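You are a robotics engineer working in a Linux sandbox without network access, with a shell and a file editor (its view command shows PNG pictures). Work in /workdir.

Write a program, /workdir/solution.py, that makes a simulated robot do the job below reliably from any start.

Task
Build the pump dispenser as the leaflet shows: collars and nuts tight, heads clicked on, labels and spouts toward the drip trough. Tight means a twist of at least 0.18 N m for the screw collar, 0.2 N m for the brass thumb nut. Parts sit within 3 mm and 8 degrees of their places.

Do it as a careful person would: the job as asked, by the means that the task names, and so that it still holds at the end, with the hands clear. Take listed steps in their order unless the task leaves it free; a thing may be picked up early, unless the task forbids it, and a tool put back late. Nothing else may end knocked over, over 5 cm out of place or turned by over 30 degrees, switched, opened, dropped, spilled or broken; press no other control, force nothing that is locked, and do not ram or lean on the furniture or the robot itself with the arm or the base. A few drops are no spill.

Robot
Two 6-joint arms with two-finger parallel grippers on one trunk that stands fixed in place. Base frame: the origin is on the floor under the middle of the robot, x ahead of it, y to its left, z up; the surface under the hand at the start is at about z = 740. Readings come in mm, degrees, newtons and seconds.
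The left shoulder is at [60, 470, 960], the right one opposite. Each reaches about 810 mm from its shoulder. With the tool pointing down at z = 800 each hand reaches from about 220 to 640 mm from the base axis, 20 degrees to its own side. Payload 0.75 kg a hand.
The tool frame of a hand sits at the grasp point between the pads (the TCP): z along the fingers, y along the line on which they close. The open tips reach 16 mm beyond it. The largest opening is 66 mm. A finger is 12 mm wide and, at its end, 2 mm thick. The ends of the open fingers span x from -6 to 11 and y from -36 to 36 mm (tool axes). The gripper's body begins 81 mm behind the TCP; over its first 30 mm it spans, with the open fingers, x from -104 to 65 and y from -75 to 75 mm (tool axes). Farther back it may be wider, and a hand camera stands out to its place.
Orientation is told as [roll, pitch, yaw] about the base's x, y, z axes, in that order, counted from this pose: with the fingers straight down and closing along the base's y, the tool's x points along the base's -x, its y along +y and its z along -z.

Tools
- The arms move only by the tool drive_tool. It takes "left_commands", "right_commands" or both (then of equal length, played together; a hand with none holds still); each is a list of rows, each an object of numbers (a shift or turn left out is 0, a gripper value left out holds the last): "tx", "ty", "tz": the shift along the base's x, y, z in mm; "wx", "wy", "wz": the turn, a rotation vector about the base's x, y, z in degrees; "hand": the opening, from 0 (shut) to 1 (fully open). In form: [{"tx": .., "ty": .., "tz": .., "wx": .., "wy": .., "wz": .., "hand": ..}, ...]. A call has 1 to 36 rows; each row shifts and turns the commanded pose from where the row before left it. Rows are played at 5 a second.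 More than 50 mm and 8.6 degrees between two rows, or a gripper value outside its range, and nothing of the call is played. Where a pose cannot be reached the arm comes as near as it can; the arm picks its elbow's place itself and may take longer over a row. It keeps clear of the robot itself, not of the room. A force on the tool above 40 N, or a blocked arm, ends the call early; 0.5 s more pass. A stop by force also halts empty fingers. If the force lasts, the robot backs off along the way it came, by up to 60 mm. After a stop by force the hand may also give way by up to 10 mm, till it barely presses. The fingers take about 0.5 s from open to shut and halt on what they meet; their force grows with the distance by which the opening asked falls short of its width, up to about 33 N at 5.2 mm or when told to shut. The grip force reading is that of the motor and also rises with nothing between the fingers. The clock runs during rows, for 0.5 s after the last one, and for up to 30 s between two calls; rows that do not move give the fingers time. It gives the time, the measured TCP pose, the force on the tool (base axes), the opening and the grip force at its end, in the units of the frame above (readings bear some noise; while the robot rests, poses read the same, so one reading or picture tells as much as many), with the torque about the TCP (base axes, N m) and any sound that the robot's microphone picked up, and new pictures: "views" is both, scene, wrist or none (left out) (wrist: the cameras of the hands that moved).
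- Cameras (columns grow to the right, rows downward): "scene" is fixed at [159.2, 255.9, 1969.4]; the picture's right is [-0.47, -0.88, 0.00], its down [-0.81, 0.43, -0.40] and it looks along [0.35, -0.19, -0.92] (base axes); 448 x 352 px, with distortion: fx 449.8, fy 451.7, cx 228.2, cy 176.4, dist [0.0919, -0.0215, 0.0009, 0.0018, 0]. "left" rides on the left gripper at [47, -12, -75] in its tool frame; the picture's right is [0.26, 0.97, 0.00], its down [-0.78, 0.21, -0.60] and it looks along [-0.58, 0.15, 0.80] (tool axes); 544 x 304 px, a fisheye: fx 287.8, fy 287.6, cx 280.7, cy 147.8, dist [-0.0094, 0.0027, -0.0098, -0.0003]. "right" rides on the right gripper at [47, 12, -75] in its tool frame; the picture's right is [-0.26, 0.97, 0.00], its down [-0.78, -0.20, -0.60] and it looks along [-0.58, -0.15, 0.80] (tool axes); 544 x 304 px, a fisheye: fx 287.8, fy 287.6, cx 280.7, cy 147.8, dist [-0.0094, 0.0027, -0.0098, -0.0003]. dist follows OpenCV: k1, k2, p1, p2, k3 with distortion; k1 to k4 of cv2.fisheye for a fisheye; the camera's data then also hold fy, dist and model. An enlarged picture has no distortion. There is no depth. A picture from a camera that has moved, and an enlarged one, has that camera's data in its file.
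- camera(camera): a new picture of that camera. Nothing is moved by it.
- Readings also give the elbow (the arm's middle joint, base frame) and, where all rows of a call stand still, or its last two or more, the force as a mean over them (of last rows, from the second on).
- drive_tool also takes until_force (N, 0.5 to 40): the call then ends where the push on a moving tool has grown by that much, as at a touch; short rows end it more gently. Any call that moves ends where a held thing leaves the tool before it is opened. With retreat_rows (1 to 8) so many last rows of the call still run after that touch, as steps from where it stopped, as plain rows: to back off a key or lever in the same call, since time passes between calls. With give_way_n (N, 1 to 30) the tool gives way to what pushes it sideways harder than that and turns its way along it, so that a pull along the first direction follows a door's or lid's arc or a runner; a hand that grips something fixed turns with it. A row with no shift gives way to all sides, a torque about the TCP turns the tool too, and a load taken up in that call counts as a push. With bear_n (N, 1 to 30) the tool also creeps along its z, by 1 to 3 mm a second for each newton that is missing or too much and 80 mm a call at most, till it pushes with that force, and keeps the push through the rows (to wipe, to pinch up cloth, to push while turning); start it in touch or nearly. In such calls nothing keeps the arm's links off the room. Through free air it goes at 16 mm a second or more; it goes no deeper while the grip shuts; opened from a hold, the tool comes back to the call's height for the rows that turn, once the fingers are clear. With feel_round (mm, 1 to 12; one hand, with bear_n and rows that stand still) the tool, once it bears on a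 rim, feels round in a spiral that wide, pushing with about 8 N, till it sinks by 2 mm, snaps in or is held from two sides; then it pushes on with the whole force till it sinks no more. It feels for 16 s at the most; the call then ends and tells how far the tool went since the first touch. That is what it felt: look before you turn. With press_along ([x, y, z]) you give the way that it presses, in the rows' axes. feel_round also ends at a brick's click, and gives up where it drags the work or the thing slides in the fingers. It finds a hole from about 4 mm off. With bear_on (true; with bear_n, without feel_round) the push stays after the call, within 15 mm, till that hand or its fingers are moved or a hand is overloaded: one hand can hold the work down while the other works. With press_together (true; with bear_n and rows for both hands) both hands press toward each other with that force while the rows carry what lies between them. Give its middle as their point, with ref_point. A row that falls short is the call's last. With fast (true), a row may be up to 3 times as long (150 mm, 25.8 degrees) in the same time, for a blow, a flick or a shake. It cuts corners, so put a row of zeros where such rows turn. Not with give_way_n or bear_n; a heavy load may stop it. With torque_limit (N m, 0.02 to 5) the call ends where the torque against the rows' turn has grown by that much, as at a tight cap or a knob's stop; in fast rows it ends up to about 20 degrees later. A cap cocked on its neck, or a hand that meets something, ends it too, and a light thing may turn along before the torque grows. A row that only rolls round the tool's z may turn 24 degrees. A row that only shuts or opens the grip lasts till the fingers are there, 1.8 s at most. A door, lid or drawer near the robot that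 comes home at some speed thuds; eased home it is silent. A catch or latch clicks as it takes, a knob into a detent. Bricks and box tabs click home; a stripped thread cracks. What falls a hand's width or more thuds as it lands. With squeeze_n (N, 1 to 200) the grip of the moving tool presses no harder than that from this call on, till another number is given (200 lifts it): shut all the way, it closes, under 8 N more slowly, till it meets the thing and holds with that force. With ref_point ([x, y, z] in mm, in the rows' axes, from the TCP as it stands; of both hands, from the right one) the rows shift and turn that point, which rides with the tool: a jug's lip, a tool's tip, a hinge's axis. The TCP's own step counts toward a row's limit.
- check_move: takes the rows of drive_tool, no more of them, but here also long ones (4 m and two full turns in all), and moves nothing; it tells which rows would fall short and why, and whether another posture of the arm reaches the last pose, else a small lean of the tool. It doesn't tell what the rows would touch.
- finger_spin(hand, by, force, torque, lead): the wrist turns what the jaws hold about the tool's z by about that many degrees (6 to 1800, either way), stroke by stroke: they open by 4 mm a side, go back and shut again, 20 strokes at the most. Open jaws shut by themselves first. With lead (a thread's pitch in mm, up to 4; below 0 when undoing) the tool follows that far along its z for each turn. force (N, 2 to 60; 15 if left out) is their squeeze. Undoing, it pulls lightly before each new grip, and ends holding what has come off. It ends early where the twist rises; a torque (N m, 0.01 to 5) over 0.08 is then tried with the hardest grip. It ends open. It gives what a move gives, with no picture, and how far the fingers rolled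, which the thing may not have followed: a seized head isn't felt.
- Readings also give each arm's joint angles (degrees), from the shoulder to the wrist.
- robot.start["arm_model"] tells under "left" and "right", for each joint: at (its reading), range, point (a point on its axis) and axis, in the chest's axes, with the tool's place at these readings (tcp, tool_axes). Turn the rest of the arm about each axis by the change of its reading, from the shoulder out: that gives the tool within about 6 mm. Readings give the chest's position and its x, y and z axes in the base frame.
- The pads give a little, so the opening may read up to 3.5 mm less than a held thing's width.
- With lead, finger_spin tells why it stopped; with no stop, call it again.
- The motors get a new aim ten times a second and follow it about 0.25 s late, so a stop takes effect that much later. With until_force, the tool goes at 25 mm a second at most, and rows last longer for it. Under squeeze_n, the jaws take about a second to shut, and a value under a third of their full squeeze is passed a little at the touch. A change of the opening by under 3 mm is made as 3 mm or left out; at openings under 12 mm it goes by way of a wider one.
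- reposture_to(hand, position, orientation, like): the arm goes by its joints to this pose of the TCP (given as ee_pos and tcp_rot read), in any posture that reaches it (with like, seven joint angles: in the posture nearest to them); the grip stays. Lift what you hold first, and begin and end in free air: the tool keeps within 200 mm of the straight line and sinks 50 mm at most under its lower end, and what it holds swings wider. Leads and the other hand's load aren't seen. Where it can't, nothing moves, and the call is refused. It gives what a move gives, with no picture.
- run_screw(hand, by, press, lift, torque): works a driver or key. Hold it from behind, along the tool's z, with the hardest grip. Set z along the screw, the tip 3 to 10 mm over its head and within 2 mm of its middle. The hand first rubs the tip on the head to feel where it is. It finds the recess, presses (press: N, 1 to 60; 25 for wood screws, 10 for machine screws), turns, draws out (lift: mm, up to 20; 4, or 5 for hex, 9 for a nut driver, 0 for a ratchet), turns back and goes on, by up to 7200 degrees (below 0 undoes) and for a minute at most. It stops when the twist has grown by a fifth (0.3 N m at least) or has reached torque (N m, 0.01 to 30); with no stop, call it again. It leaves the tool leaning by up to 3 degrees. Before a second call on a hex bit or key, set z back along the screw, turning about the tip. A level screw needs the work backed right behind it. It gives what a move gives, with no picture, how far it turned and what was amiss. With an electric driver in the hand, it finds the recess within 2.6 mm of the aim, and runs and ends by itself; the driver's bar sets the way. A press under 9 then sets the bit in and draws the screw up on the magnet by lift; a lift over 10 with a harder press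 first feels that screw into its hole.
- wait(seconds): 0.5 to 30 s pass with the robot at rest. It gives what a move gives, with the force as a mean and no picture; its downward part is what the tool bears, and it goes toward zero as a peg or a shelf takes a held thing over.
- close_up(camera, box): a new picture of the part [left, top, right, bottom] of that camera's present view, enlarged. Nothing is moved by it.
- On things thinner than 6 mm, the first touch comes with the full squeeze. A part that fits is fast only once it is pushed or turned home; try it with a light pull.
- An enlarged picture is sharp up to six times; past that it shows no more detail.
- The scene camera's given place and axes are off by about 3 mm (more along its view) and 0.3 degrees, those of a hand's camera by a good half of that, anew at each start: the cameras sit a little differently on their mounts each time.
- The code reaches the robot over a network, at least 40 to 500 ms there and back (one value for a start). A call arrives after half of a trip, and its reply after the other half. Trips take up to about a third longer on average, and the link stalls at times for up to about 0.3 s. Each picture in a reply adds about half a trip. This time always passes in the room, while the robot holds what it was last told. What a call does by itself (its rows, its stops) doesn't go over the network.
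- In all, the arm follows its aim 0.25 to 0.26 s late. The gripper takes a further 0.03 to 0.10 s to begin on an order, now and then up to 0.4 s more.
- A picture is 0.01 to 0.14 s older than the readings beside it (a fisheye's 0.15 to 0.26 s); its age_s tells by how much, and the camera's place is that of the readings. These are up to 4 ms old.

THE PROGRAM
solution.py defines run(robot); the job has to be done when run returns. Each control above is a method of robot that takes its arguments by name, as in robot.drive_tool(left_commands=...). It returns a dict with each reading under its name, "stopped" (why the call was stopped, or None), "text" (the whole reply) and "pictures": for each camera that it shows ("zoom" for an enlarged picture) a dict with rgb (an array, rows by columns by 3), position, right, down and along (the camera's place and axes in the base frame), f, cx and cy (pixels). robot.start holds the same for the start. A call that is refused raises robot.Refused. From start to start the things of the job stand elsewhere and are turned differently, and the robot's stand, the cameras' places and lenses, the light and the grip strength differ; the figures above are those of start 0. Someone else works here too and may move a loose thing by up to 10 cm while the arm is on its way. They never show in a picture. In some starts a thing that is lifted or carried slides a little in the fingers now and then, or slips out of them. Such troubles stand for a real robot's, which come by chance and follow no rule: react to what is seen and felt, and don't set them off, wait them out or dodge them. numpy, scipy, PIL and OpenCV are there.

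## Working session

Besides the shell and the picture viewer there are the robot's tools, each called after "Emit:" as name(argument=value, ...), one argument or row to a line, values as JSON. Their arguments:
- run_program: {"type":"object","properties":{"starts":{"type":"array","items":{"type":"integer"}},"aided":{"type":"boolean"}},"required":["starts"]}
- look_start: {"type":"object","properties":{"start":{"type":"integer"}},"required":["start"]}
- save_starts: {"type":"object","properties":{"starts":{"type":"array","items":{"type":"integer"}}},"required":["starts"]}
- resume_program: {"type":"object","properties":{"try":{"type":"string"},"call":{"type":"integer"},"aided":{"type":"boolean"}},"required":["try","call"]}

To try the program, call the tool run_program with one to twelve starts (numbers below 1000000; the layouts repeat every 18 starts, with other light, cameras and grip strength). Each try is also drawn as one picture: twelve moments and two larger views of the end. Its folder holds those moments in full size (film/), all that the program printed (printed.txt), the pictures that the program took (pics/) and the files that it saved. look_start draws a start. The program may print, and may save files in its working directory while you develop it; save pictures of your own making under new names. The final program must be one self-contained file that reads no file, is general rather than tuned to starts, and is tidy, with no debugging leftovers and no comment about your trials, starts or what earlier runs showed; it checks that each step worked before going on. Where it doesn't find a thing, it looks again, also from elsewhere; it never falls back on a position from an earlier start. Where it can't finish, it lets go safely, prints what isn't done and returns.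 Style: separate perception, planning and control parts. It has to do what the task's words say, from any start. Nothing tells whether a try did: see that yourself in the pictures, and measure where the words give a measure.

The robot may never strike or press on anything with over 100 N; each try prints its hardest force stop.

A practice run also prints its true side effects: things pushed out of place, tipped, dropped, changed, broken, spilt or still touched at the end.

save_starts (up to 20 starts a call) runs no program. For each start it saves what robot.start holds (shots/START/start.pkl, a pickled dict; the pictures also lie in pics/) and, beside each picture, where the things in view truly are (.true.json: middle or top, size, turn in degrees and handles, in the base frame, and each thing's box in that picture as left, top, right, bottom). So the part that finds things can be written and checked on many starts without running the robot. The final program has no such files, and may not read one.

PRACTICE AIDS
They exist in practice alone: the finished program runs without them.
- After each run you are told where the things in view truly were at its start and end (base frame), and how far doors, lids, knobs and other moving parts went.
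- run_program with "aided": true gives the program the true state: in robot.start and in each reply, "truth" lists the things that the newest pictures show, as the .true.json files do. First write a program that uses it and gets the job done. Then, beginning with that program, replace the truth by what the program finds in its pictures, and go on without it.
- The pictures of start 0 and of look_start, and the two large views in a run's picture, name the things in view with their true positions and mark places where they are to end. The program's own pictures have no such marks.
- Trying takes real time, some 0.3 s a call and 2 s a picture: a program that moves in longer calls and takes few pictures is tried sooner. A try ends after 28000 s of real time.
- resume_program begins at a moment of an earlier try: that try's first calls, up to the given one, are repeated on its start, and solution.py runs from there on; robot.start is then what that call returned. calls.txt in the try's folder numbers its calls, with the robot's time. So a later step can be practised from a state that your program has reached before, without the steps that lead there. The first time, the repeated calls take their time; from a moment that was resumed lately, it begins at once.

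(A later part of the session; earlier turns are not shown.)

```bash
cd /workdir && cat src/a_geometry.py src/b_parts.py src/c_view.py
```

```text
"""Builds the pump dispenser with two soft arms.

The left arm pulls the stand into its own reach and assembles the parts in the leaflet's order;
the right arm passes it the parts that lie too far off. Every grasp and every fit is aimed by
matching edge models of the parts to the hand camera's picture.

Units are millimetres, degrees and newtons; a pose is a 4 x 4 matrix.
"""
import contextlib
import copy
import functools
import itertools
from dataclasses import dataclass, replace

import cv2
import numpy as np
from scipy.spatial.transform import Rotation

# ======================================================================================
# Geometry
# ======================================================================================

TABLE_Z = 740.0
TABLE_AREA = np.array([(225.0, -570.0), (830.0, 630.0)])      # where things are laid out
TABLE_TOP = np.array([(200.0, -650.0), (900.0, 700.0)])       # where they may roll
UP = np.array([0.0, 0.0, 1.0])


def unit(v):
    v = np.asarray(v, float)
    return v / np.maximum(np.linalg.norm(v, axis=-1, keepdims=True), 1e-9)


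def wrap(angle, period=360.0):
    return (angle + period / 2) % period - period / 2


def turn(vector):
    """The rotation matrix of a rotation vector."""
    return cv2.Rodrigues(np.radians(np.asarray(vector, float)))[0]


def turn_vector(rotation):
    return Rotation.from_matrix(rotation).as_rotvec(degrees=True)


def pose_of(position=(0, 0, 0), rotation=None):
    pose = np.eye(4)
    pose[:3, 3] = position
    if rotation is not None:
        pose[:3, :3] = rotation
    return pose


def upright(x, y, z=TABLE_Z, yaw=0.0):
    return pose_of((x, y, z), turn((0, 0, yaw)))


def inverse(pose):
    return pose_of(-pose[:3, :3].T @ pose[:3, 3], pose[:3, :3].T)


def apply(pose, points):
    return np.asarray(points, float) @ pose[:3, :3].T + pose[:3, 3]


def shifted(pose, shift):
    return pose_of(pose[:3, 3] + shift, pose[:3, :3])


def spun(pose, angle):
    return pose @ pose_of(rotation=turn(angle * UP))


def yaw_of(pose):
    return np.degrees(np.arctan2(pose[1, 0], pose[0, 0]))


def tilt_of(pose):
    return np.degrees(np.arccos(np.clip(pose[2, 2], -1, 1)))


def heading(vector):
    return np.degrees(np.arctan2(vector[1], vector[0]))


def twist_about(pivot, twist):
    """The motion that shifts a pivot by twist[:3] and turns about it by twist[3:]."""
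    rotation = turn(twist[3:])
    return pose_of(pivot + twist[:3] - rotation @ pivot, rotation)


def twist_between(start, end, pivot=None):
    """The twist about a pivot (the start's origin, unless given) that leads from start to end."""
    pivot = start[:3, 3] if pivot is None else pivot
    motion = end @ inverse(start)
    return np.r_[apply(motion, pivot) - pivot, turn_vector(motion[:3, :3])]


def lever(pose, pivot):
    """The matrix that turns a twist in a pose's own axes into a twist about the pivot."""
    rotation = pose[:3, :3]
    swing = np.radians(np.cross(rotation.T, pivot - pose[:3, 3]).T)
    return np.block([[rotation, swing], [np.zeros((3, 3)), rotation]])


def blend(start, end, share):
    return twist_about(start[:3, 3], share * twist_between(start, end)) @ start


def table_grid(step, area=TABLE_AREA):
    x, y = np.meshgrid(*(np.arange(low, high + 1, step) for low, high in np.transpose(area)))
    return np.c_[x.ravel(), y.ravel(), np.full(x.size, TABLE_Z)]


def around(point, radius):
    return np.clip(point[:2], *TABLE_TOP) + np.array([(-radius,), (radius,)])


def corners_of(box):
    return np.array(list(itertools.product(*np.transpose(box))), float)


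def hoops(start, end, radius, count):
    """Rings of points along a rod."""
    angles = np.linspace(0, 2 * np.pi, 10, endpoint=False)
    ring = radius * np.c_[np.cos(angles), np.sin(angles)] @ np.linalg.svd((end - start)[None])[2][1:]
    return [centre + ring for centre in np.linspace(start, end, count)]


class Shape:
    """The edges that a thing shows in a picture, and the boxes and rods that it fills."""

    SPACING = 2.5

    def __init__(self, dark=False):
        self.dark = dark
        self.points = np.zeros((0, 3))
        self.tangents = np.zeros((0, 3))
        self.radii = np.zeros(0)
        self.boxes = []
        self.rods = []

    def _add(self, points, tangents, radius):
        self.points = np.vstack([self.points, points])
        self.tangents = np.vstack([self.tangents, np.broadcast_to(tangents, points.shape)])
        self.radii = np.r_[self.radii, np.full(len(points), radius)]

    def line(self, start, end, radius=0.0):
        """A straight edge; with a radius, the two outlines of a rod about that line."""
        start, end = np.array(start, float), np.array(end, float)
        count = max(3, round(np.linalg.norm(end - start) / self.SPACING))
        points = start + (np.arange(count)[:, None] + 0.5) / count * (end - start)
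        for side in (radius, -radius) if radius else (0.0,):
            self._add(points, unit(end - start), side)

    def loop(self, corners, radius=0.0):
        for start, end in zip(corners, corners[1:] + corners[:1]):
            self.line(start, end, radius)

    def frame(self, x, y, z, half_x, half_y, radius=0.0):
        signs = ((1, 1), (1, -1), (-1, -1), (-1, 1))
        self.loop([(x + i * half_x, y + j * half_y, z) for i, j in signs], radius)

    def ring(self, x, y, z, radius):
        angles = np.linspace(0, 2 * np.pi, max(12, round(radius * 4)), endpoint=False)
        cos, sin, zero = np.cos(angles), np.sin(angles), 0 * angles
        self._add(np.c_[x + radius * cos, y + radius * sin, z + zero], np.c_[-sin, cos, zero], 0.0)

    def fill(self, x, y, low, high, half_x, half_y):
        self.boxes.append([(x - half_x, y - half_y, low), (x + half_x, y + half_y, high)])

    def box(self, x, y, low, high, half_x, half_y, solid=True):
        for z in (low, high):
            self.frame(x, y, z, half_x, half_y)
        for i, j in itertools.product((-half_x, half_x), (-half_y, half_y)):
            self.line((x + i, y + j, low), (x + i, y + j, high))
        if solid:
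            self.fill(x, y, low, high, half_x, half_y)

    def rod(self, start, end, radius):
        self.line(start, end, radius)
        self.rods.append((np.array(start, float), np.array(end, float), radius))

    def cylinder(self, x, y, low, high, radius):
        self.rod((x, y, low), (x, y, high), radius)
        self.ring(x, y, low, radius)
        self.ring(x, y, high, radius)

    def rounded_box(self, low, high, half_x, half_y, radius):
        a, b = half_x - radius, half_y - radius
        corners = [(a, b), (a, -b), (-a, -b), (-a, b)]
        for corner, following in zip(corners, corners[1:] + corners[:1]):
            self.rod((*corner, low + radius), (*corner, high - radius), radius)
            for z in (low + radius, high - radius):
                self.rod((*corner, z), (*following, z), radius)
        self.fill(0, 0, low, high, a, b)
        self.fill(0, 0, low + radius, high - radius, half_x, b)
        self.fill(0, 0, low + radius, high - radius, a, half_y)

    def skin(self):
        """Points on the surface, a few millimetres apart."""
        clouds = [self.points[self.radii == 0]]
        for start, end, radius in self.rods:
            clouds += hoops(start, end, radius, 2 + int(np.linalg.norm(end - start) / 8))
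        for low, high in np.array(self.boxes):
            grid = np.array(list(itertools.product(*map(np.linspace, low, high, 2 + (high - low).astype(int) // 14))))
            clouds.append(grid[np.any((grid == low) | (grid == high), axis=1)])
        cloud = np.vstack(clouds)
        return cloud[np.unique(np.floor(cloud / 4), axis=0, return_index=True)[1]]

    def hulls(self):
        """Convex point sets that cover it."""
        return ([corners_of(box) for box in self.boxes]
                + [np.vstack(hoops(start, end, radius, 2)) for start, end, radius in self.rods])

    def middle(self):
        return (self.skin.min(0) + self.skin.max(0)) / 2

    def radius(self):
        return np.linalg.norm(self.skin - self.middle, axis=1).max() + 1

    def core(self):
        """Some sixty points spread through the inside."""
        random = np.random.default_rng(0)
        clouds = [random.uniform(low, high, (1 + int(np.prod(np.subtract(high, low)) / 50), 3))
                  for low, high in self.boxes]
        for start, end, radius in self.rods:
            count = 1 + int(np.linalg.norm(end - start) * radius / 2)
            across = np.linalg.svd((end - start)[None])[2][1:]
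            clouds.append(np.linspace(start, end, count) + random.uniform(-0.7, 0.7, (count, 2)) @ across * radius)
        return random.permutation(np.vstack(clouds))[:60]

    def edges(self, eye):
        """Edge points as seen from the eye, and the direction across each edge."""
        sight = eye - self.points
        sight -= self.tangents * np.sum(sight * self.tangents, axis=1, keepdims=True)
        across = unit(np.cross(self.tangents, sight))
        radii = self.radii[:, None]
        lean = np.minimum(np.abs(radii) / (np.linalg.norm(sight, axis=1, keepdims=True) + 1e-6), 1)
        points = self.points + radii * np.sqrt(1 - lean ** 2) * across
        return points + np.abs(radii) * lean * unit(sight), across

    def depth(self, eye, rays, shrink=0.15):
        """How far each ray from the eye runs until it meets the shape (inf if it misses)."""
        nearest = np.full(len(rays), np.inf)
        slopes = 1 / np.where(np.abs(rays) < 1e-9, 1e-9, rays).T
        for low, high in self.boxes:
            a = (np.add(low, shrink) - eye)[:, None] * slopes
            b = (np.subtract(high, shrink) - eye)[:, None] * slopes
            enter, leave = np.minimum(a, b).max(0), np.maximum(a, b).min(0)
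            nearest = np.where((enter < leave) & (leave > 0), np.minimum(nearest, enter), nearest)
        for start, end, radius in self.rods:
            length = np.linalg.norm(end - start)
            axis, offset = (end - start) / length, eye - start
            rise, height = rays @ axis + 1e-9, offset @ axis
            a, b = 1 - rise ** 2 + 1e-8, rays @ offset - rise * height
            gap = b * b - a * (offset @ offset - height ** 2 - (radius - shrink) ** 2)
            root = np.sqrt(np.maximum(gap, 0))
            foot, top = -height / rise, (length - height) / rise
            enter = np.maximum((-b - root) / a, np.minimum(foot, top))
            leave = np.minimum((-b + root) / a, np.maximum(foot, top))
            nearest = np.where((enter < leave) & (leave > 0), np.minimum(nearest, enter), nearest)
        return nearest


# ======================================================================================
# The parts. Each frame lies under the part's middle, with -x toward label, spout or trough.
# ======================================================================================

PLATE_TOP, RAIL_TOP, POCKET_TOP, POST_TOP, STUD_TOP = 10.0, 15.0, 44.0, 122.0, 144.0
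ROW_X, SEAT_X = 20.0, -34.0         # the row of pockets and posts; the trough's seat
POCKET_YS, POST_YS = (66.0, 0.0, -66.0), (112.0, -112.0)
NECK_TOP, STEM_TOP, TUBE_LENGTH = 106.0, 39.0, 95.0
LABEL = np.array([-22.3, 0.0, 68.0])        # the middle of the print on a flask
SLEEVE_YS, SLEEVE_TOP = (60.0, 0.0, -60.0), 109.0
CRADLE_TOP, BAR_THICKNESS = 18.0, 8.0
BAR_WEB = 7.3       # beside its middle hole: pads that close further than this have rolled the bar square to them


def stand_shape():
    shape = Shape()
    shape.box(-0.4, 0, 2, PLATE_TOP, 56.5, 127.5)
    for y in POCKET_YS:
        shape.box(ROW_X, y, PLATE_TOP, POCKET_TOP, 25.8, 25.8, solid=False)
        shape.frame(ROW_X, y, POCKET_TOP, 23.1, 23.1)
        for wall in (-24.5, 24.5):
            shape.fill(ROW_X + wall, y, PLATE_TOP, POCKET_TOP, 1.3, 25.8)
            shape.fill(ROW_X, y + wall, PLATE_TOP, POCKET_TOP, 25.8, 1.3)
        shape.loop([(ROW_X - 26, y + dy, z) for dy, z in ((-22, 29.7), (22, 29.7), (22, 43.5), (-22, 43.5))])
    for y, side in zip(POST_YS, (1, -1)):
        shape.cylinder(ROW_X, y, PLATE_TOP, POST_TOP, 6.5)
        shape.rod((ROW_X, y, POST_TOP), (ROW_X, y, STUD_TOP), 2.9)
        rail = [(SEAT_X + x, side * end) for x, end in ((-17.8, 30), (-17.8, 96.3), (17.8, 96.3), (17.8, 30))]
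        for z, (start, end) in itertools.product((PLATE_TOP, RAIL_TOP), zip(rail, rail[1:])):
            shape.line((*start, z), (*end, z))
        for x, middle, half_x, half_y in ((-19, 63, 1.2, 33), (19, 63, 1.2, 33), (0, 97.5, 20.2, 1.2)):
            shape.fill(SEAT_X + x, side * middle, PLATE_TOP - 1, RAIL_TOP, half_x, half_y)
    return shape


def trough_shape():
    shape = Shape(dark=True)
    shape.box(0, 0, 2.7, 17.3, 16.4, 89)
    shape.box(0, 0, 2.7, 17.3, 10.4, 95)
    for x, y in itertools.product((-10.4, 10.4), (-89, 89)):
        shape.cylinder(x, y, 2.7, 17.3, 6)
    return shape


def flask_shape():
    shape = Shape()
    shape.rounded_box(0, 92, 22, 22, 5)
    shape.cylinder(0, 0, 92, NECK_TOP, 11.8)
    shape.ring(0, 0, NECK_TOP, 9)
    shape.loop([(-22.1, y, z) for y, z in ((-16.7, 42), (16.7, 42), (16.7, 82.5), (-16.7, 82.5))])
    return shape


def tube_shape():
    """The frame lies under the flange."""
    shape = Shape()
    for low, high, radius in ((0, 2, 12), (2, 16.5, 6.4), (19, STEM_TOP, 3.9)):
        shape.cylinder(0, 0, low, high, radius)
    shape.rod((0, 0, -28), (0, 0, -1), 7.5)
    shape.rod((0, 0, -TUBE_LENGTH), (0, 0, -36), 3)
    return shape


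def collar_shape():
    shape = Shape(dark=True)
    shape.cylinder(0, 0, 0, 17, 16)
    return shape


def bar_shape():
    shape = Shape()
    shape.box(0, 0, 0, BAR_THICKNESS, 16, 125, solid=False)
    for side in (-1, 1):
        for x, y, half_x, half_y in ((12, 0, 4, 125), (0, 33, 16, 25), (0, 99.5, 16, 25.5)):
            shape.fill(side * x, side * y, 0, BAR_THICKNESS, half_x, half_y)
    for y in POCKET_YS + POST_YS:
        shape.ring(0, y, BAR_THICKNESS, 8.7 if y in POCKET_YS else 3.4)
    return shape


def nut_shape():
    shape = Shape()
    shape.cylinder(0, 0, 5, 14.4, 12.9)
    shape.cylinder(0, 0, 0, 5, 6.9)
    shape.ring(0, 0, 15, 3.3)
    return shape


def head_shape():
    shape = Shape(dark=True)
    shape.cylinder(0, 0, 0, 21.2, 11.4)
    shape.rod((-10.4, 0, 18.1), (-39.7, 0, 18.1), 3.8)
    shape.rod((-39.7, 0, 18.1), (-46.2, 0, 10.8), 3.8)
    return shape


def rack_shape():
    shape = Shape()
    shape.box(0, 0, 0, 7, 28, 85)
    for y in SLEEVE_YS:
        shape.cylinder(0, y, 7, SLEEVE_TOP, 13)
    return shape


def cradle_shape():
    shape = Shape()
    shape.box(0, 0, 0, 4, 22, 72)
    for y in (-66, 66):
        shape.box(0, y, 4, CRADLE_TOP, 22, 6)
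    return shape


def leaflet_shape():
    """A sheet that stands on its long edge."""
    shape = Shape()
    shape.loop([(0, 210, 0), (0, -210, 0), (0, -210, 299), (0, 210, 299)])
< truncated lines 388-545 >
...ter_base, *_ in finger_hulls(opening)[:2]:
        shape.line(near, far)
        shape.line(far, far + 0.55 * (far_base - far))
        shape.line(outer, outer + 0.45 * (outer_base - outer))
    return shape


def hand_distance(points, opening, stroke):
    """How far the nearest of some points in the tool frame is from the hand, as each finger closes by a stroke."""
    x, y, z = points[:, 0], np.abs(points[:, 1]) - opening / 2, points[:, 2]
    back = TIP_Z - z
    gaps = [np.c_[np.maximum(0.98 * (x - 9 - 0.24 * back), 0.95 * (-x - 1.5 - 0.33 * back)),
                  np.maximum(-y - stroke, 0.91 * (y - 1.5 - 0.46 * back)), np.maximum(-back, back - 90)]]
    gaps += [np.maximum(low - points, points - high) for low, high in HAND_BOXES]
    gaps = np.vstack(gaps)
    return np.min(np.linalg.norm(np.maximum(gaps, 0), axis=1) + np.minimum(gaps.max(1), 0), initial=np.inf)


# ======================================================================================
# Perception: pictures and edge matching
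# ======================================================================================

class View:
    """A picture with its lens. Points and rays are in the camera's own frame."""

    def __init__(self, picture):
        self.rgb = np.ascontiguousarray(picture["rgb"], np.uint8)
        axes = np.column_stack([picture[name] for name in ("right", "down", "along")])
        self.pose = pose_of(picture["position"], Rotation.from_matrix(axes).as_matrix())
        self.focal = np.array([picture["f"], picture.get("fy", picture["f"])])
        self.centre = np.array([picture["cx"], picture["cy"]])
        self.fisheye = picture.get("model") == "fisheye"
        self.distortion = np.array(picture.get("dist", np.zeros(5)), float)
        self.size = np.array(self.rgb.shape[1::-1])
        self.hidden = np.zeros(self.rgb.shape[:2], bool)
        lab = cv2.cvtColor(self.rgb.astype(np.float32) / 255, cv2.COLOR_RGB2Lab)
        self.lab = cv2.GaussianBlur(lab, (0, 0), 0.7)
        self.maps = None

    def crop(self, pixels, border):
        """The part of the view around some pixels."""
        low = np.clip(pixels.min(0) - border, 0, self.size - 16).astype(int)
        high = np.clip(pixels.max(0) + border, low + 16, self.size).astype(int)
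        part = copy.copy(self)
        part.rgb, part.lab, part.hidden = (np.ascontiguousarray(layer[low[1]:high[1], low[0]:high[0]])
                                           for layer in (self.rgb, self.lab, self.hidden))
        part.centre, part.size, part.maps = self.centre - low, high - low, None
        return part

    def cover(self, hulls):
        """A mask of the pixels that convex point sets cover."""
        mask = np.zeros(self.hidden.shape, np.uint8)
        for hull in hulls:
            points = ((hull[:, None] + hull[None]) / 2).reshape(-1, 3) if self.fisheye else hull
            points = points[points[:, 2] > (-20 if self.fisheye else 20)]
            if len(points):
                pixels = np.clip(np.round(self.project(points)), -9000, 9000).astype(np.int32)
                cv2.fillConvexPoly(mask, cv2.convexHull(pixels), 1)
        return mask

    def project(self, points):
        x, y, z = np.moveaxis(np.asarray(points, float), -1, 0)
        k = self.distortion
        if self.fisheye:
            off_axis = np.hypot(x, y) + 1e-9
            angle = np.arctan2(off_axis, z)
            r2 = np.minimum(angle, 1.3) ** 2
            scale = angle * (1 + r2 * (k[0] + r2 * (k[1] + r2 * (k[2] + r2 * k[3])))) / off_axis
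            u, v = x * scale, y * scale
        else:
            x, y = x / np.maximum(z, 1), y / np.maximum(z, 1)
            r2 = np.minimum(x * x + y * y, 1.5)
            scale = 1 + r2 * (k[0] + r2 * (k[1] + r2 * k[4]))
            u = x * scale + 2 * k[2] * x * y + k[3] * (r2 + 2 * x * x)
            v = y * scale + k[2] * (r2 + 2 * y * y) + 2 * k[3] * x * y
        return np.stack([u, v], axis=-1) * self.focal + self.centre

    def shows(self, pixels, border=4):
        """Which pixels lie in the picture and are not covered by the robot."""
        inside = np.all((pixels >= border) & (pixels < self.size - 1 - border), axis=-1)
        return inside & ~self.pick(self.hidden, pixels)

    def pick(self, layer, pixels):
        whole = np.clip(np.round(pixels), 0, self.size - 1).astype(int)
        return layer[whole[..., 1], whole[..., 0]]

    def sample(self, pixels):
        """Lab colours at a two-dimensional array of pixels."""
        return cv2.remap(self.lab, pixels.astype(np.float32), None, cv2.INTER_LINEAR,
                         borderMode=cv2.BORDER_REPLICATE)


@dataclass
class Outline:
    """The edge points of some bodies that a view shows."""
    points: np.ndarray      # in the bodies' common frame
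    pixels: np.ndarray
    normals: np.ndarray     # across the edge, in the picture
    polarity: np.ndarray    # +1 or -1 where it gets brighter or darker along the normal, else 0
    owner: np.ndarray       # which body
    index: np.ndarray       # which of that body's points

    def __len__(self):
        return len(self.points)

    @property
    def breadth(self):
        """How far the pixels spread in their narrowest direction."""
        return np.linalg.svd(self.pixels - self.pixels.mean(0), compute_uv=False)[1] / np.sqrt(len(self))

    def only(self, chosen):
        return Outline(*(values[chosen] for values in vars(self).values()))


def in_sight(eye, points, screens):
    """Which points none of the (shape, pose) screens hides from the eye."""
    distance = np.linalg.norm(points - eye, axis=1)
    rays, free = unit(points - eye), np.ones(len(points), bool)
    for shape, pose in screens:
        middle = apply(pose, shape.middle) - eye
        near = free & (middle @ middle - (rays @ middle) ** 2 < shape.radius ** 2)
        if near.any():
            depth = shape.depth(apply(inverse(pose), eye), rays[near] @ pose[:3, :3])
            free[near] = depth > distance[near] - 0.3
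    return free


def outline(view, camera, bodies, screens=()):
    """Projects the edges of (shape, pose) bodies, leaving out what bodies or screens cover."""
    eye, to_camera, columns = camera[:3, 3], inverse(camera), []
    for number, (shape, pose) in enumerate(bodies):
        local_eye = apply(inverse(pose), eye)
        points, across = shape.edges(local_eye)
        polarity = np.zeros(len(points))
        if shape.dark:
            for side in (-1, 1):
                rays = unit(points + side * 0.8 * across - local_eye)
                polarity -= side * np.isfinite(shape.depth(local_eye, rays))
        pixels, ahead, beside = (view.project(apply(to_camera @ pose, points + step))
                                 for step in (0, 0.3 * shape.tangents, 0.3 * across))
        normals = unit((ahead - pixels)[:, ::-1] * (1, -1))
        normals *= np.sign(np.sum(normals * (beside - pixels), axis=1, keepdims=True))
        index = np.flatnonzero(view.shows(pixels) & ((polarity != 0) | (not shape.dark)))
        columns.append((apply(pose, points[index]), pixels[index], normals[index], polarity[index],
                        np.full(len(index), number), index))
    seen = Outline(*(np.concatenate(column) for column in zip(*columns)))
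    return seen.only(in_sight(eye, seen.points, [*bodies, *screens]))


def find_edges(view, seen, reach):
    """For each outline point: the offset to the best edge along its normal, and its clarity."""
    steps = np.arange(-np.ceil(reach) - 2, np.ceil(reach) + 3)
    line = seen.pixels[:, None] + steps[None, :, None] * seen.normals[:, None]
    along = seen.normals[:, None, ::-1] * (1, -1)
    profile = sum(view.sample(line + side * along) for side in (-1.5, 0, 1.5)) / 3
    slope = (profile[:, 2:] - profile[:, :-2]) / 2
    polarity = seen.polarity[:, None]
    strength = np.where(polarity == 0, np.linalg.norm(slope, axis=2), polarity * slope[..., 0] / 1.5)
    before, peak, after = strength[:, :-2], strength[:, 1:-1], strength[:, 2:]
    offsets = steps[2:-2] + 0.5 * (before - after) / np.minimum(before - 2 * peak + after, -1e-6)
    clarity = np.where((peak >= before) & (peak > after), np.clip((peak - 0.5) / (np.abs(peak) + 0.7), 0, 1), 0)
    best = np.argmax(clarity * np.exp(-(steps[2:-2] / reach) ** 2), axis=1)
    rows = np.arange(len(seen))
    return np.clip(offsets[rows, best], -reach - 1, reach + 1), clarity[rows, best]


@dataclass
class Match:
    """How bodies have to move to lie on a picture's edges."""
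    motion: np.ndarray
    pivot: np.ndarray
    information: np.ndarray     # inverse covariance of the twist about the pivot
    pull: np.ndarray            # information times the twist that the edges alone ask for
    seen: Outline
    agreement: np.ndarray       # 0 to 1 for each point

    @property
    def quality(self):
        return self.agreement.sum() / (len(self.seen) + 3)


def edge_slopes(view, camera, seen, pivot):
    """By how many pixels each edge point moves along its normal for each unit of twist."""
    to_camera = inverse(camera)
    slopes = np.column_stack([
        np.sum((view.project(apply(to_camera, seen.points + 0.1 * axis)) - seen.pixels) * seen.normals, 1) * 10
        for axis in np.eye(3)])
    return np.c_[slopes, np.radians(np.cross(seen.points - pivot, slopes))]


def refine(view, camera, bodies, pivot, covariance, screens=(), twist=None, reaches=(6, 4, 3, 2, 2)):
    """Moves the bodies onto the nearest edges; the covariance tells how far they may be off."""
    prior = np.linalg.inv(covariance)
    twist = np.zeros(6) if twist is None else np.array(twist, float)
    for reach in reaches:
        motion = twist_about(pivot, twist)
        seen = outline(view, camera, [(shape, motion @ pose) for shape, pose in bodies], screens)
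        if len(seen) < 6:
            return Match(motion, pivot, np.zeros((6, 6)), np.zeros(6), seen, np.zeros(len(seen)))
        offsets, clarity = find_edges(view, seen, reach)
        slopes = edge_slopes(view, camera, seen, pivot + twist[:3])
        step = np.zeros(6)
        for scale in (0.8, 0.5, 0.35):
            weights = clarity / (1 + ((offsets - slopes @ step) / (scale * reach)) ** 2) ** 2
            information = slopes.T @ (weights[:, None] * slopes)
            step = np.linalg.solve(information + prior, slopes.T @ (weights * offsets) - prior @ twist)
        twist += step
    agreement = np.minimum(2 * clarity, 1) * np.exp(-((offsets - slopes @ step) / 1.2) ** 2)
    return Match(twist_about(pivot, twist), pivot, information, (information + prior) @ twist, seen, agreement)


DIRECTIONS = 12


def edge_maps(view):
    """How clearly each pixel lies near an edge of each direction: any edge, then dark to bright."""
    if view.maps is None:
        du, dv = (cv2.Sobel(view.lab, cv2.CV_32F, *order, scale=1 / 8) for order in ((1, 0), (0, 1)))
        uu, vv, uv = (du * du).sum(2), (dv * dv).sum(2), (du * dv).sum(2)
        strength = np.sqrt(np.hypot(uu - vv, 2 * uv))
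        crest = strength / (cv2.dilate(strength, np.ones((5, 5))) + 1e-3)
        clarity = np.clip((strength - 0.5) / (strength + 0.7), 0, 1) * crest
        angle, light_angle = 0.5 * np.arctan2(2 * uv, uu - vv), np.arctan2(dv[..., 0], du[..., 0])
        light = np.hypot(du[..., 0], dv[..., 0])
        light = light / (light + 3) * crest
        steps = (np.arange(2 * DIRECTIONS) * np.pi / DIRECTIONS).astype(np.float32)
        layers = [clarity * np.square(np.square(np.square(np.cos(angle - a)))) for a in steps[:DIRECTIONS]]
        layers += [light * np.square(np.square(np.maximum(np.cos(light_angle - a), 0))) for a in steps]
        view.maps = np.stack([np.pad(np.where(view.hidden, np.float32(0.1),
                                              cv2.blur(cv2.dilate(layer, np.ones((3, 3))), (3, 3))),
                                     1, constant_values=0.1) for layer in layers])
    return view.maps


def search(view, camera, bodies, pivot, spans, variants=(np.zeros(6),), screens=(), keep=3):
    """Tries each variant twist with all shares (-1 to 1) of the two span twists; gives the best."""
    maps, to_camera, found = edge_maps(view), inverse(camera), []
    for variant in variants:
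        motion = twist_about(pivot, variant)
        seen = outline(view, camera, [(shape, motion @ pose) for shape, pose in bodies], screens)
        if len(seen) < 8:
            continue
        seen = seen.only(np.unique(np.linspace(0, len(seen) - 1, 350).astype(int)))
        flows = [10 * (view.project(apply(to_camera @ twist_about(pivot, span / 10), seen.points)) - seen.pixels)
                 for span in spans]
        counts = [int(np.clip(np.median(np.linalg.norm(flow, axis=1)) / 2, 1, 35)) for flow in flows]
        a, b = np.meshgrid(*(np.linspace(-1, 1, 2 * count + 1, dtype=np.float32) for count in counts))
        u, v = (np.clip(seen.pixels[:, i] + 1.5 + a[..., None] * flows[0][:, i] + b[..., None] * flows[1][:, i],
                        0, view.size[i] + 1).astype(int) for i in (0, 1))
        facing = seen.normals * np.where(seen.polarity < 0, -1, 1)[:, None]
        layer = np.round(np.arctan2(facing[:, 1], facing[:, 0]) * DIRECTIONS / np.pi).astype(int)
        layer = np.where(seen.polarity == 0, layer % DIRECTIONS, DIRECTIONS + layer % (2 * DIRECTIONS))
        score = maps[layer, v, u].sum(2) / np.float32(len(seen) + 5)
        for i, j in np.argwhere((score >= cv2.dilate(score, np.ones((5, 5)))) & (score > 0.8 * score.max())):
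            found.append((score[i, j], variant + a[i, j] * spans[0] + b[i, j] * spans[1]))
    return [twist for _, twist in sorted(found, key=lambda item: -item[0])[:keep]]


def match(view, camera, bodies, pivot, covariance, spans, variants=(np.zeros(6),), screens=(), keep=3):
    """A wide search, then the best of the refined candidates."""
    twists = search(view, camera, bodies, pivot, np.array(spans, float), variants, screens, keep)
    return max((refine(view, camera, bodies, pivot, covariance, screens, twist) for twist in twists or [None]),
               key=lambda result: result.quality)


def fit(view, camera, bodies, screens, seen, pivot, covariance):
    """Matches bodies, searching as widely as the covariance of their twist calls for."""
    root = np.linalg.cholesky(covariance)
    _, spread, directions = np.linalg.svd(edge_slopes(view, camera, seen, pivot) @ root, full_matrices=False)
    spread, directions = spread / np.sqrt(len(seen)), directions @ root.T
    if spread[0] < 1.2:
        return refine(view, camera, bodies, pivot, covariance, screens, reaches=(4, 3, 2))
    counts = np.minimum(np.round(spread[2:4] * 0.8), (4, 2)).astype(int)
    shares = itertools.product(*(2.5 * np.arange(-count, count + 1) / (count + 0.5) for count in counts))
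    variants = [np.array(share) @ directions[2:4] for share in shares]
    part = view.crop(seen.pixels, 6 * spread[0] + 12)
    return match(part, camera, bodies, pivot, covariance, 3 * directions[:2], variants, screens, 2 + counts[1])
```

```bash
cd /workdir && sed -n 108,291p src/b_parts.py
```

```text
    for y in (-66, 66):
        shape.box(0, y, 4, CRADLE_TOP, 22, 6)
    return shape


def leaflet_shape():
    """A sheet that stands on its long edge."""
    shape = Shape()
    shape.loop([(0, 210, 0), (0, -210, 0), (0, -210, 299), (0, 210, 299)])
    shape.fill(0.5, 0, 0, 299, 0.5, 210)
    return shape


# Colours against the table's: bounds on log green, log red / green and log blue / green.
GREY = ((-0.55, -0.11, 0.08), (0.15, 0.0, 0.26))
SLATE = ((-1.1, -0.22, 0.1), (-0.2, -0.085, 0.4))
BLACK = ((-9.0, -0.16, 0.0), (-0.55, 0.06, 0.5))
WHITE = ((-0.12, -0.1, 0.045), (9.0, 0.03, 0.3))
ORANGE = ((-1.2, 0.26, -9.0), (0.2, 9.0, -0.1))
GREEN = ((-1.2, -9.0, -0.5), (0.2, -0.22, 0.2))
BRASS = ((-1.2, 0.05, -9.0), (0.4, 0.3, -0.35))
WOOD = ((-1.0, 0.08, -0.4), (0.0, 0.3, -0.05))


@dataclass(frozen=True)
class Handle:
    """Where the pads close on a part."""
    point: tuple
    width: float
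    approach: float             # the opening on the way there
    release: float              # the opening to let go of it
    play: float = 4.0           # how far from the width the pads may stop in a sound grip


@dataclass(frozen=True, eq=False)
class Kind:
    name: str
    shape: Shape
    colour: tuple
    span: float = 360.0         # the range of turns about z that are told apart; 0 if round
    handles: tuple = ()         # the usual one, then those for awkward cases
    rests: tuple = (np.eye(4),)     # its poses on a table at the origin: as laid out, then as fallen
    lift: float = 25.0          # how far it has to rise to come free
    thread: float = 0.0         # how far it sinks in a turn
    tight: float = 0.0          # N m
    flat: tuple = ()            # two radii between which its top is flat and its underside is not
    score: float = 0.5          # how well it has to match to count as found


def lying(height, *turns):
    return pose_of(height * UP, functools.reduce(np.matmul, map(turn, turns)))


STANDING, SIDEWAYS, OVER = np.eye(4), (0, 90, 0), (0, 180, 0)
STAND = Kind("stand", stand_shape(), GREY, score=0.42)
TROUGH = Kind("drip trough", trough_shape(), BLACK, 180, (Handle((0, 0, 17.5), 33, 55, 36),), score=0.68)
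SHAMPOO = Kind("shampoo flask", flask_shape(), ORANGE, 360,
               (Handle((0, 0, 101), 24, 46, 31), Handle((0, 0, 42), 51, 66, 64, 10)),
               (STANDING, lying(22, (0, -90, 0)), lying(29, (0, -90, 0), (0, 0, 45))), score=0.57)
CONDITIONER = replace(SHAMPOO, name="conditioner flask", colour=WHITE)
BODY_WASH = replace(SHAMPOO, name="body wash flask", colour=GREEN)
TUBE = Kind("dip tube", tube_shape(), WHITE, 0,
            (Handle((0, 0, 11), 13, 44, 22), Handle((0, 0, -20), 15, 30, 28), Handle((0, 0, -84), 6, 20, 20)),
            (lying(12, (0, 84.6, 0)),), lift=TUBE_LENGTH + 8)
COLLAR = Kind("screw collar", collar_shape(), BLACK, 0, (Handle((0, 0, 11), 32, 54, 39),),
              (STANDING, lying(16, SIDEWAYS), lying(17, OVER)), thread=3, tight=0.18, flat=(9.5, 13.8), score=0.68)
BAR = Kind("locking bar", bar_shape(), GREY, 180,
           (Handle((0, 0, 5), 32, 54, 41), *(Handle((x, 0, 4), 10, 22, 19) for x in (-11.5, 11.5))),
           (pose_of(CRADLE_TOP * UP), STANDING), score=0.62)
NUT = Kind("thumb nut", nut_shape(), BRASS, 0, (Handle((0, 0, 10), 25.5, 47, 37),),
           (STANDING, lying(12.9, SIDEWAYS), lying(15, OVER)), thread=1, tight=0.2, flat=(5.5, 10.5))
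HEAD = Kind("pump head", head_shape(), BLACK, 360, (Handle((0, 0, 11), 23, 45, 32), Handle((0, 0, 5), 23, 36, 30)),
            (STANDING, lying(11.4, SIDEWAYS), lying(22.5, OVER),
             lying(11.4, SIDEWAYS, (0, 0, 99.5)), lying(11.4, SIDEWAYS, (0, 0, -99.5))), score=0.68)
RACK = Kind("tube rack", rack_shape(), SLATE, 180, score=0.45)
CRADLE = Kind("bar rest", cradle_shape(), WOOD, 180)
LEAFLET = Kind("leaflet", leaflet_shape(), WHITE, 60, rests=(lying(0, (0, 30, 0)),))
FLASKS = (SHAMPOO, CONDITIONER, BODY_WASH)      # from left to right, as on the leaflet


# ======================================================================================
# The robot
# ======================================================================================

SIDES = {"left": -1, "right": 1}
TOOL_DOWN = np.diag([-1.0, 1.0, -1.0])
UPPER_ARM, FOREARM, HAND_LENGTH = np.array([59.55, 0.0, 300.0]), 300.0, 200.0
FULL_OPENING, TIP_Z, PAD_GIVE = 66.0, 16.0, 1.5

# Convex hulls of a shut finger in the tool frame.
BLADE = np.array([(8.8, -0.2, 16), (8.8, 0.8, 16), (-1.2, -0.3, 16.1), (-29.5, 7.4, -68.5),
                  (24.9, 39.7, -68.5), (24.9, 9, -68.5), (-29.5, 39.7, -68.5)])
KNUCKLE = np.array([(17.7 + 10.5 * np.cos(a), y, -50.5 + 10.5 * np.sin(a))
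                    for a in np.radians(range(-90, 91, 30)) for y in (6, 25)]
                   + [(x, y, -80) for x in (-20, 18) for y in (8, 34)])
# The gripper's rail, its two cameras and the wrist as boxes in the tool frame.
HAND_BOXES = np.array([[(-38, -75, -150), (38, 75, -68)], [(-104, -28, -150), (0, 28, -81)],
                       [(0, -32, -120), (66, 32, -66)], [(-40, -45, -245), (40, 45, -150)]])


def shoulder(side):
    return np.array([60.0, -470.0 * SIDES[side], 960.0])


def links(side, joints):
    """The pose of each link; the last one is the tool."""
    roll, pitch = SIDES[side] * UP, np.array([0.0, 1.0, 0.0])
    offsets = (shoulder(side), 0 * UP, UPPER_ARM, FOREARM * UP, 0 * UP, HAND_LENGTH * UP)
    steps = [pose_of(offset, turn(angle * axis))
             for offset, axis, angle in zip(offsets, (roll, pitch, pitch, roll, pitch, roll), joints)]
    return list(itertools.accumulate(steps, np.matmul))


def tool_pose(side, joints):
    return links(side, joints)[-1]


def jacobian(side, joints, pivot=None):
    """The tool's twist about a pivot (the TCP, unless given) for each degree of each joint."""
    poses = links(side, joints)
    pivot = poses[-1][:3, 3] if pivot is None else pivot
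    axes = np.array([pose[:3, 1] if i in (1, 2, 4) else SIDES[side] * pose[:3, 2] for i, pose in enumerate(poses)])
    return np.c_[np.radians(np.cross(axes, [pivot - pose[:3, 3] for pose in poses])), axes].T


def joints_for(side, pose):
    """The elbow-up, wrist-down posture for a tool pose; the arm is straight if that is too far."""
    wrist = pose[:3, 3] - HAND_LENGTH * pose[:3, 2] - shoulder(side)
    upper, bend = np.linalg.norm(UPPER_ARM), np.arctan2(UPPER_ARM[0], UPPER_ARM[2])
    elbow = np.arccos(np.clip((wrist @ wrist - upper ** 2 - FOREARM ** 2) / (2 * upper * FOREARM), -1, 1))
    swing = np.arctan2(wrist[1], wrist[0])
    lift = (np.arctan2(np.hypot(wrist[0], wrist[1]), wrist[2])
            - np.arctan2(FOREARM * np.sin(elbow), upper + FOREARM * np.cos(elbow)))
    rest = (turn(np.degrees((0, 0, swing))) @ turn(np.degrees((0, lift + elbow, 0)))).T @ pose[:3, :3]
    sign = SIDES[side]
    return np.degrees([sign * swing, lift - bend, elbow + bend, sign * np.arctan2(rest[1, 2], rest[0, 2]),
                       np.arccos(np.clip(rest[2, 2], -1, 1)), sign * np.arctan2(rest[2, 1], -rest[2, 0])])


def gravity_load(side, joints):
    """The hand's lever on each joint, in metres: the joints sag in proportion to it."""
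    weight_at = apply(tool_pose(side, joints), (0, 0, -HAND_LENGTH / 2))
    return -np.degrees(jacobian(side, joints, weight_at)[2]) / 1000


def finger_hulls(opening):
    return [(hull + (0, opening / 2, 0)) * (1, side, 1) for hull in (BLADE, KNUCKLE) for side in (-1, 1)]


def hand_hulls(opening):
    return [corners_of(box) for box in HAND_BOXES] + finger_hulls(opening)


def arm_hulls(side, joints, opening):
    """Convex point sets that cover the whole arm."""
    *poses, tool = links(side, joints)
    base, elbow, wrist = (pose[:3, 3] for pose in poses[1:4])
    ball = 58 * unit(np.delete(list(itertools.product((-1, 0, 1), repeat=3)), 13, axis=0))
    spine = (base - 150 * UP, base, elbow, wrist)
    return ([np.r_[start + ball, end + ball] for start, end in zip(spine, spine[1:])]
            + [apply(tool, hull) for hull in hand_hulls(opening)])


def finger_shape(opening):
    """The edges of the fingers that stand out in their own hand's camera."""
    shape = Shape()
    for near, outer, far, far_base, outer_base, *_ in finger_hulls(opening)[:2]:
        shape.line(near, far)
        shape.line(far, far + 0.55 * (far_base - far))
        shape.line(outer, outer + 0.45 * (outer_base - outer))
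    return shape


def hand_distance(points, opening, stroke):
    """How far the nearest of some points in the tool frame is from the hand, as each finger closes by a stroke."""
    x, y, z = points[:, 0], np.abs(points[:, 1]) - opening / 2, points[:, 2]
    back = TIP_Z - z
    gaps = [np.c_[np.maximum(0.98 * (x - 9 - 0.24 * back), 0.95 * (-x - 1.5 - 0.33 * back)),
                  np.maximum(-y - stroke, 0.91 * (y - 1.5 - 0.46 * back)), np.maximum(-back, back - 90)]]
    gaps += [np.maximum(low - points, points - high) for low, high in HAND_BOXES]
    gaps = np.vstack(gaps)
    return np.min(np.linalg.norm(np.maximum(gaps, 0), axis=1) + np.minimum(gaps.max(1), 0), initial=np.inf)
```

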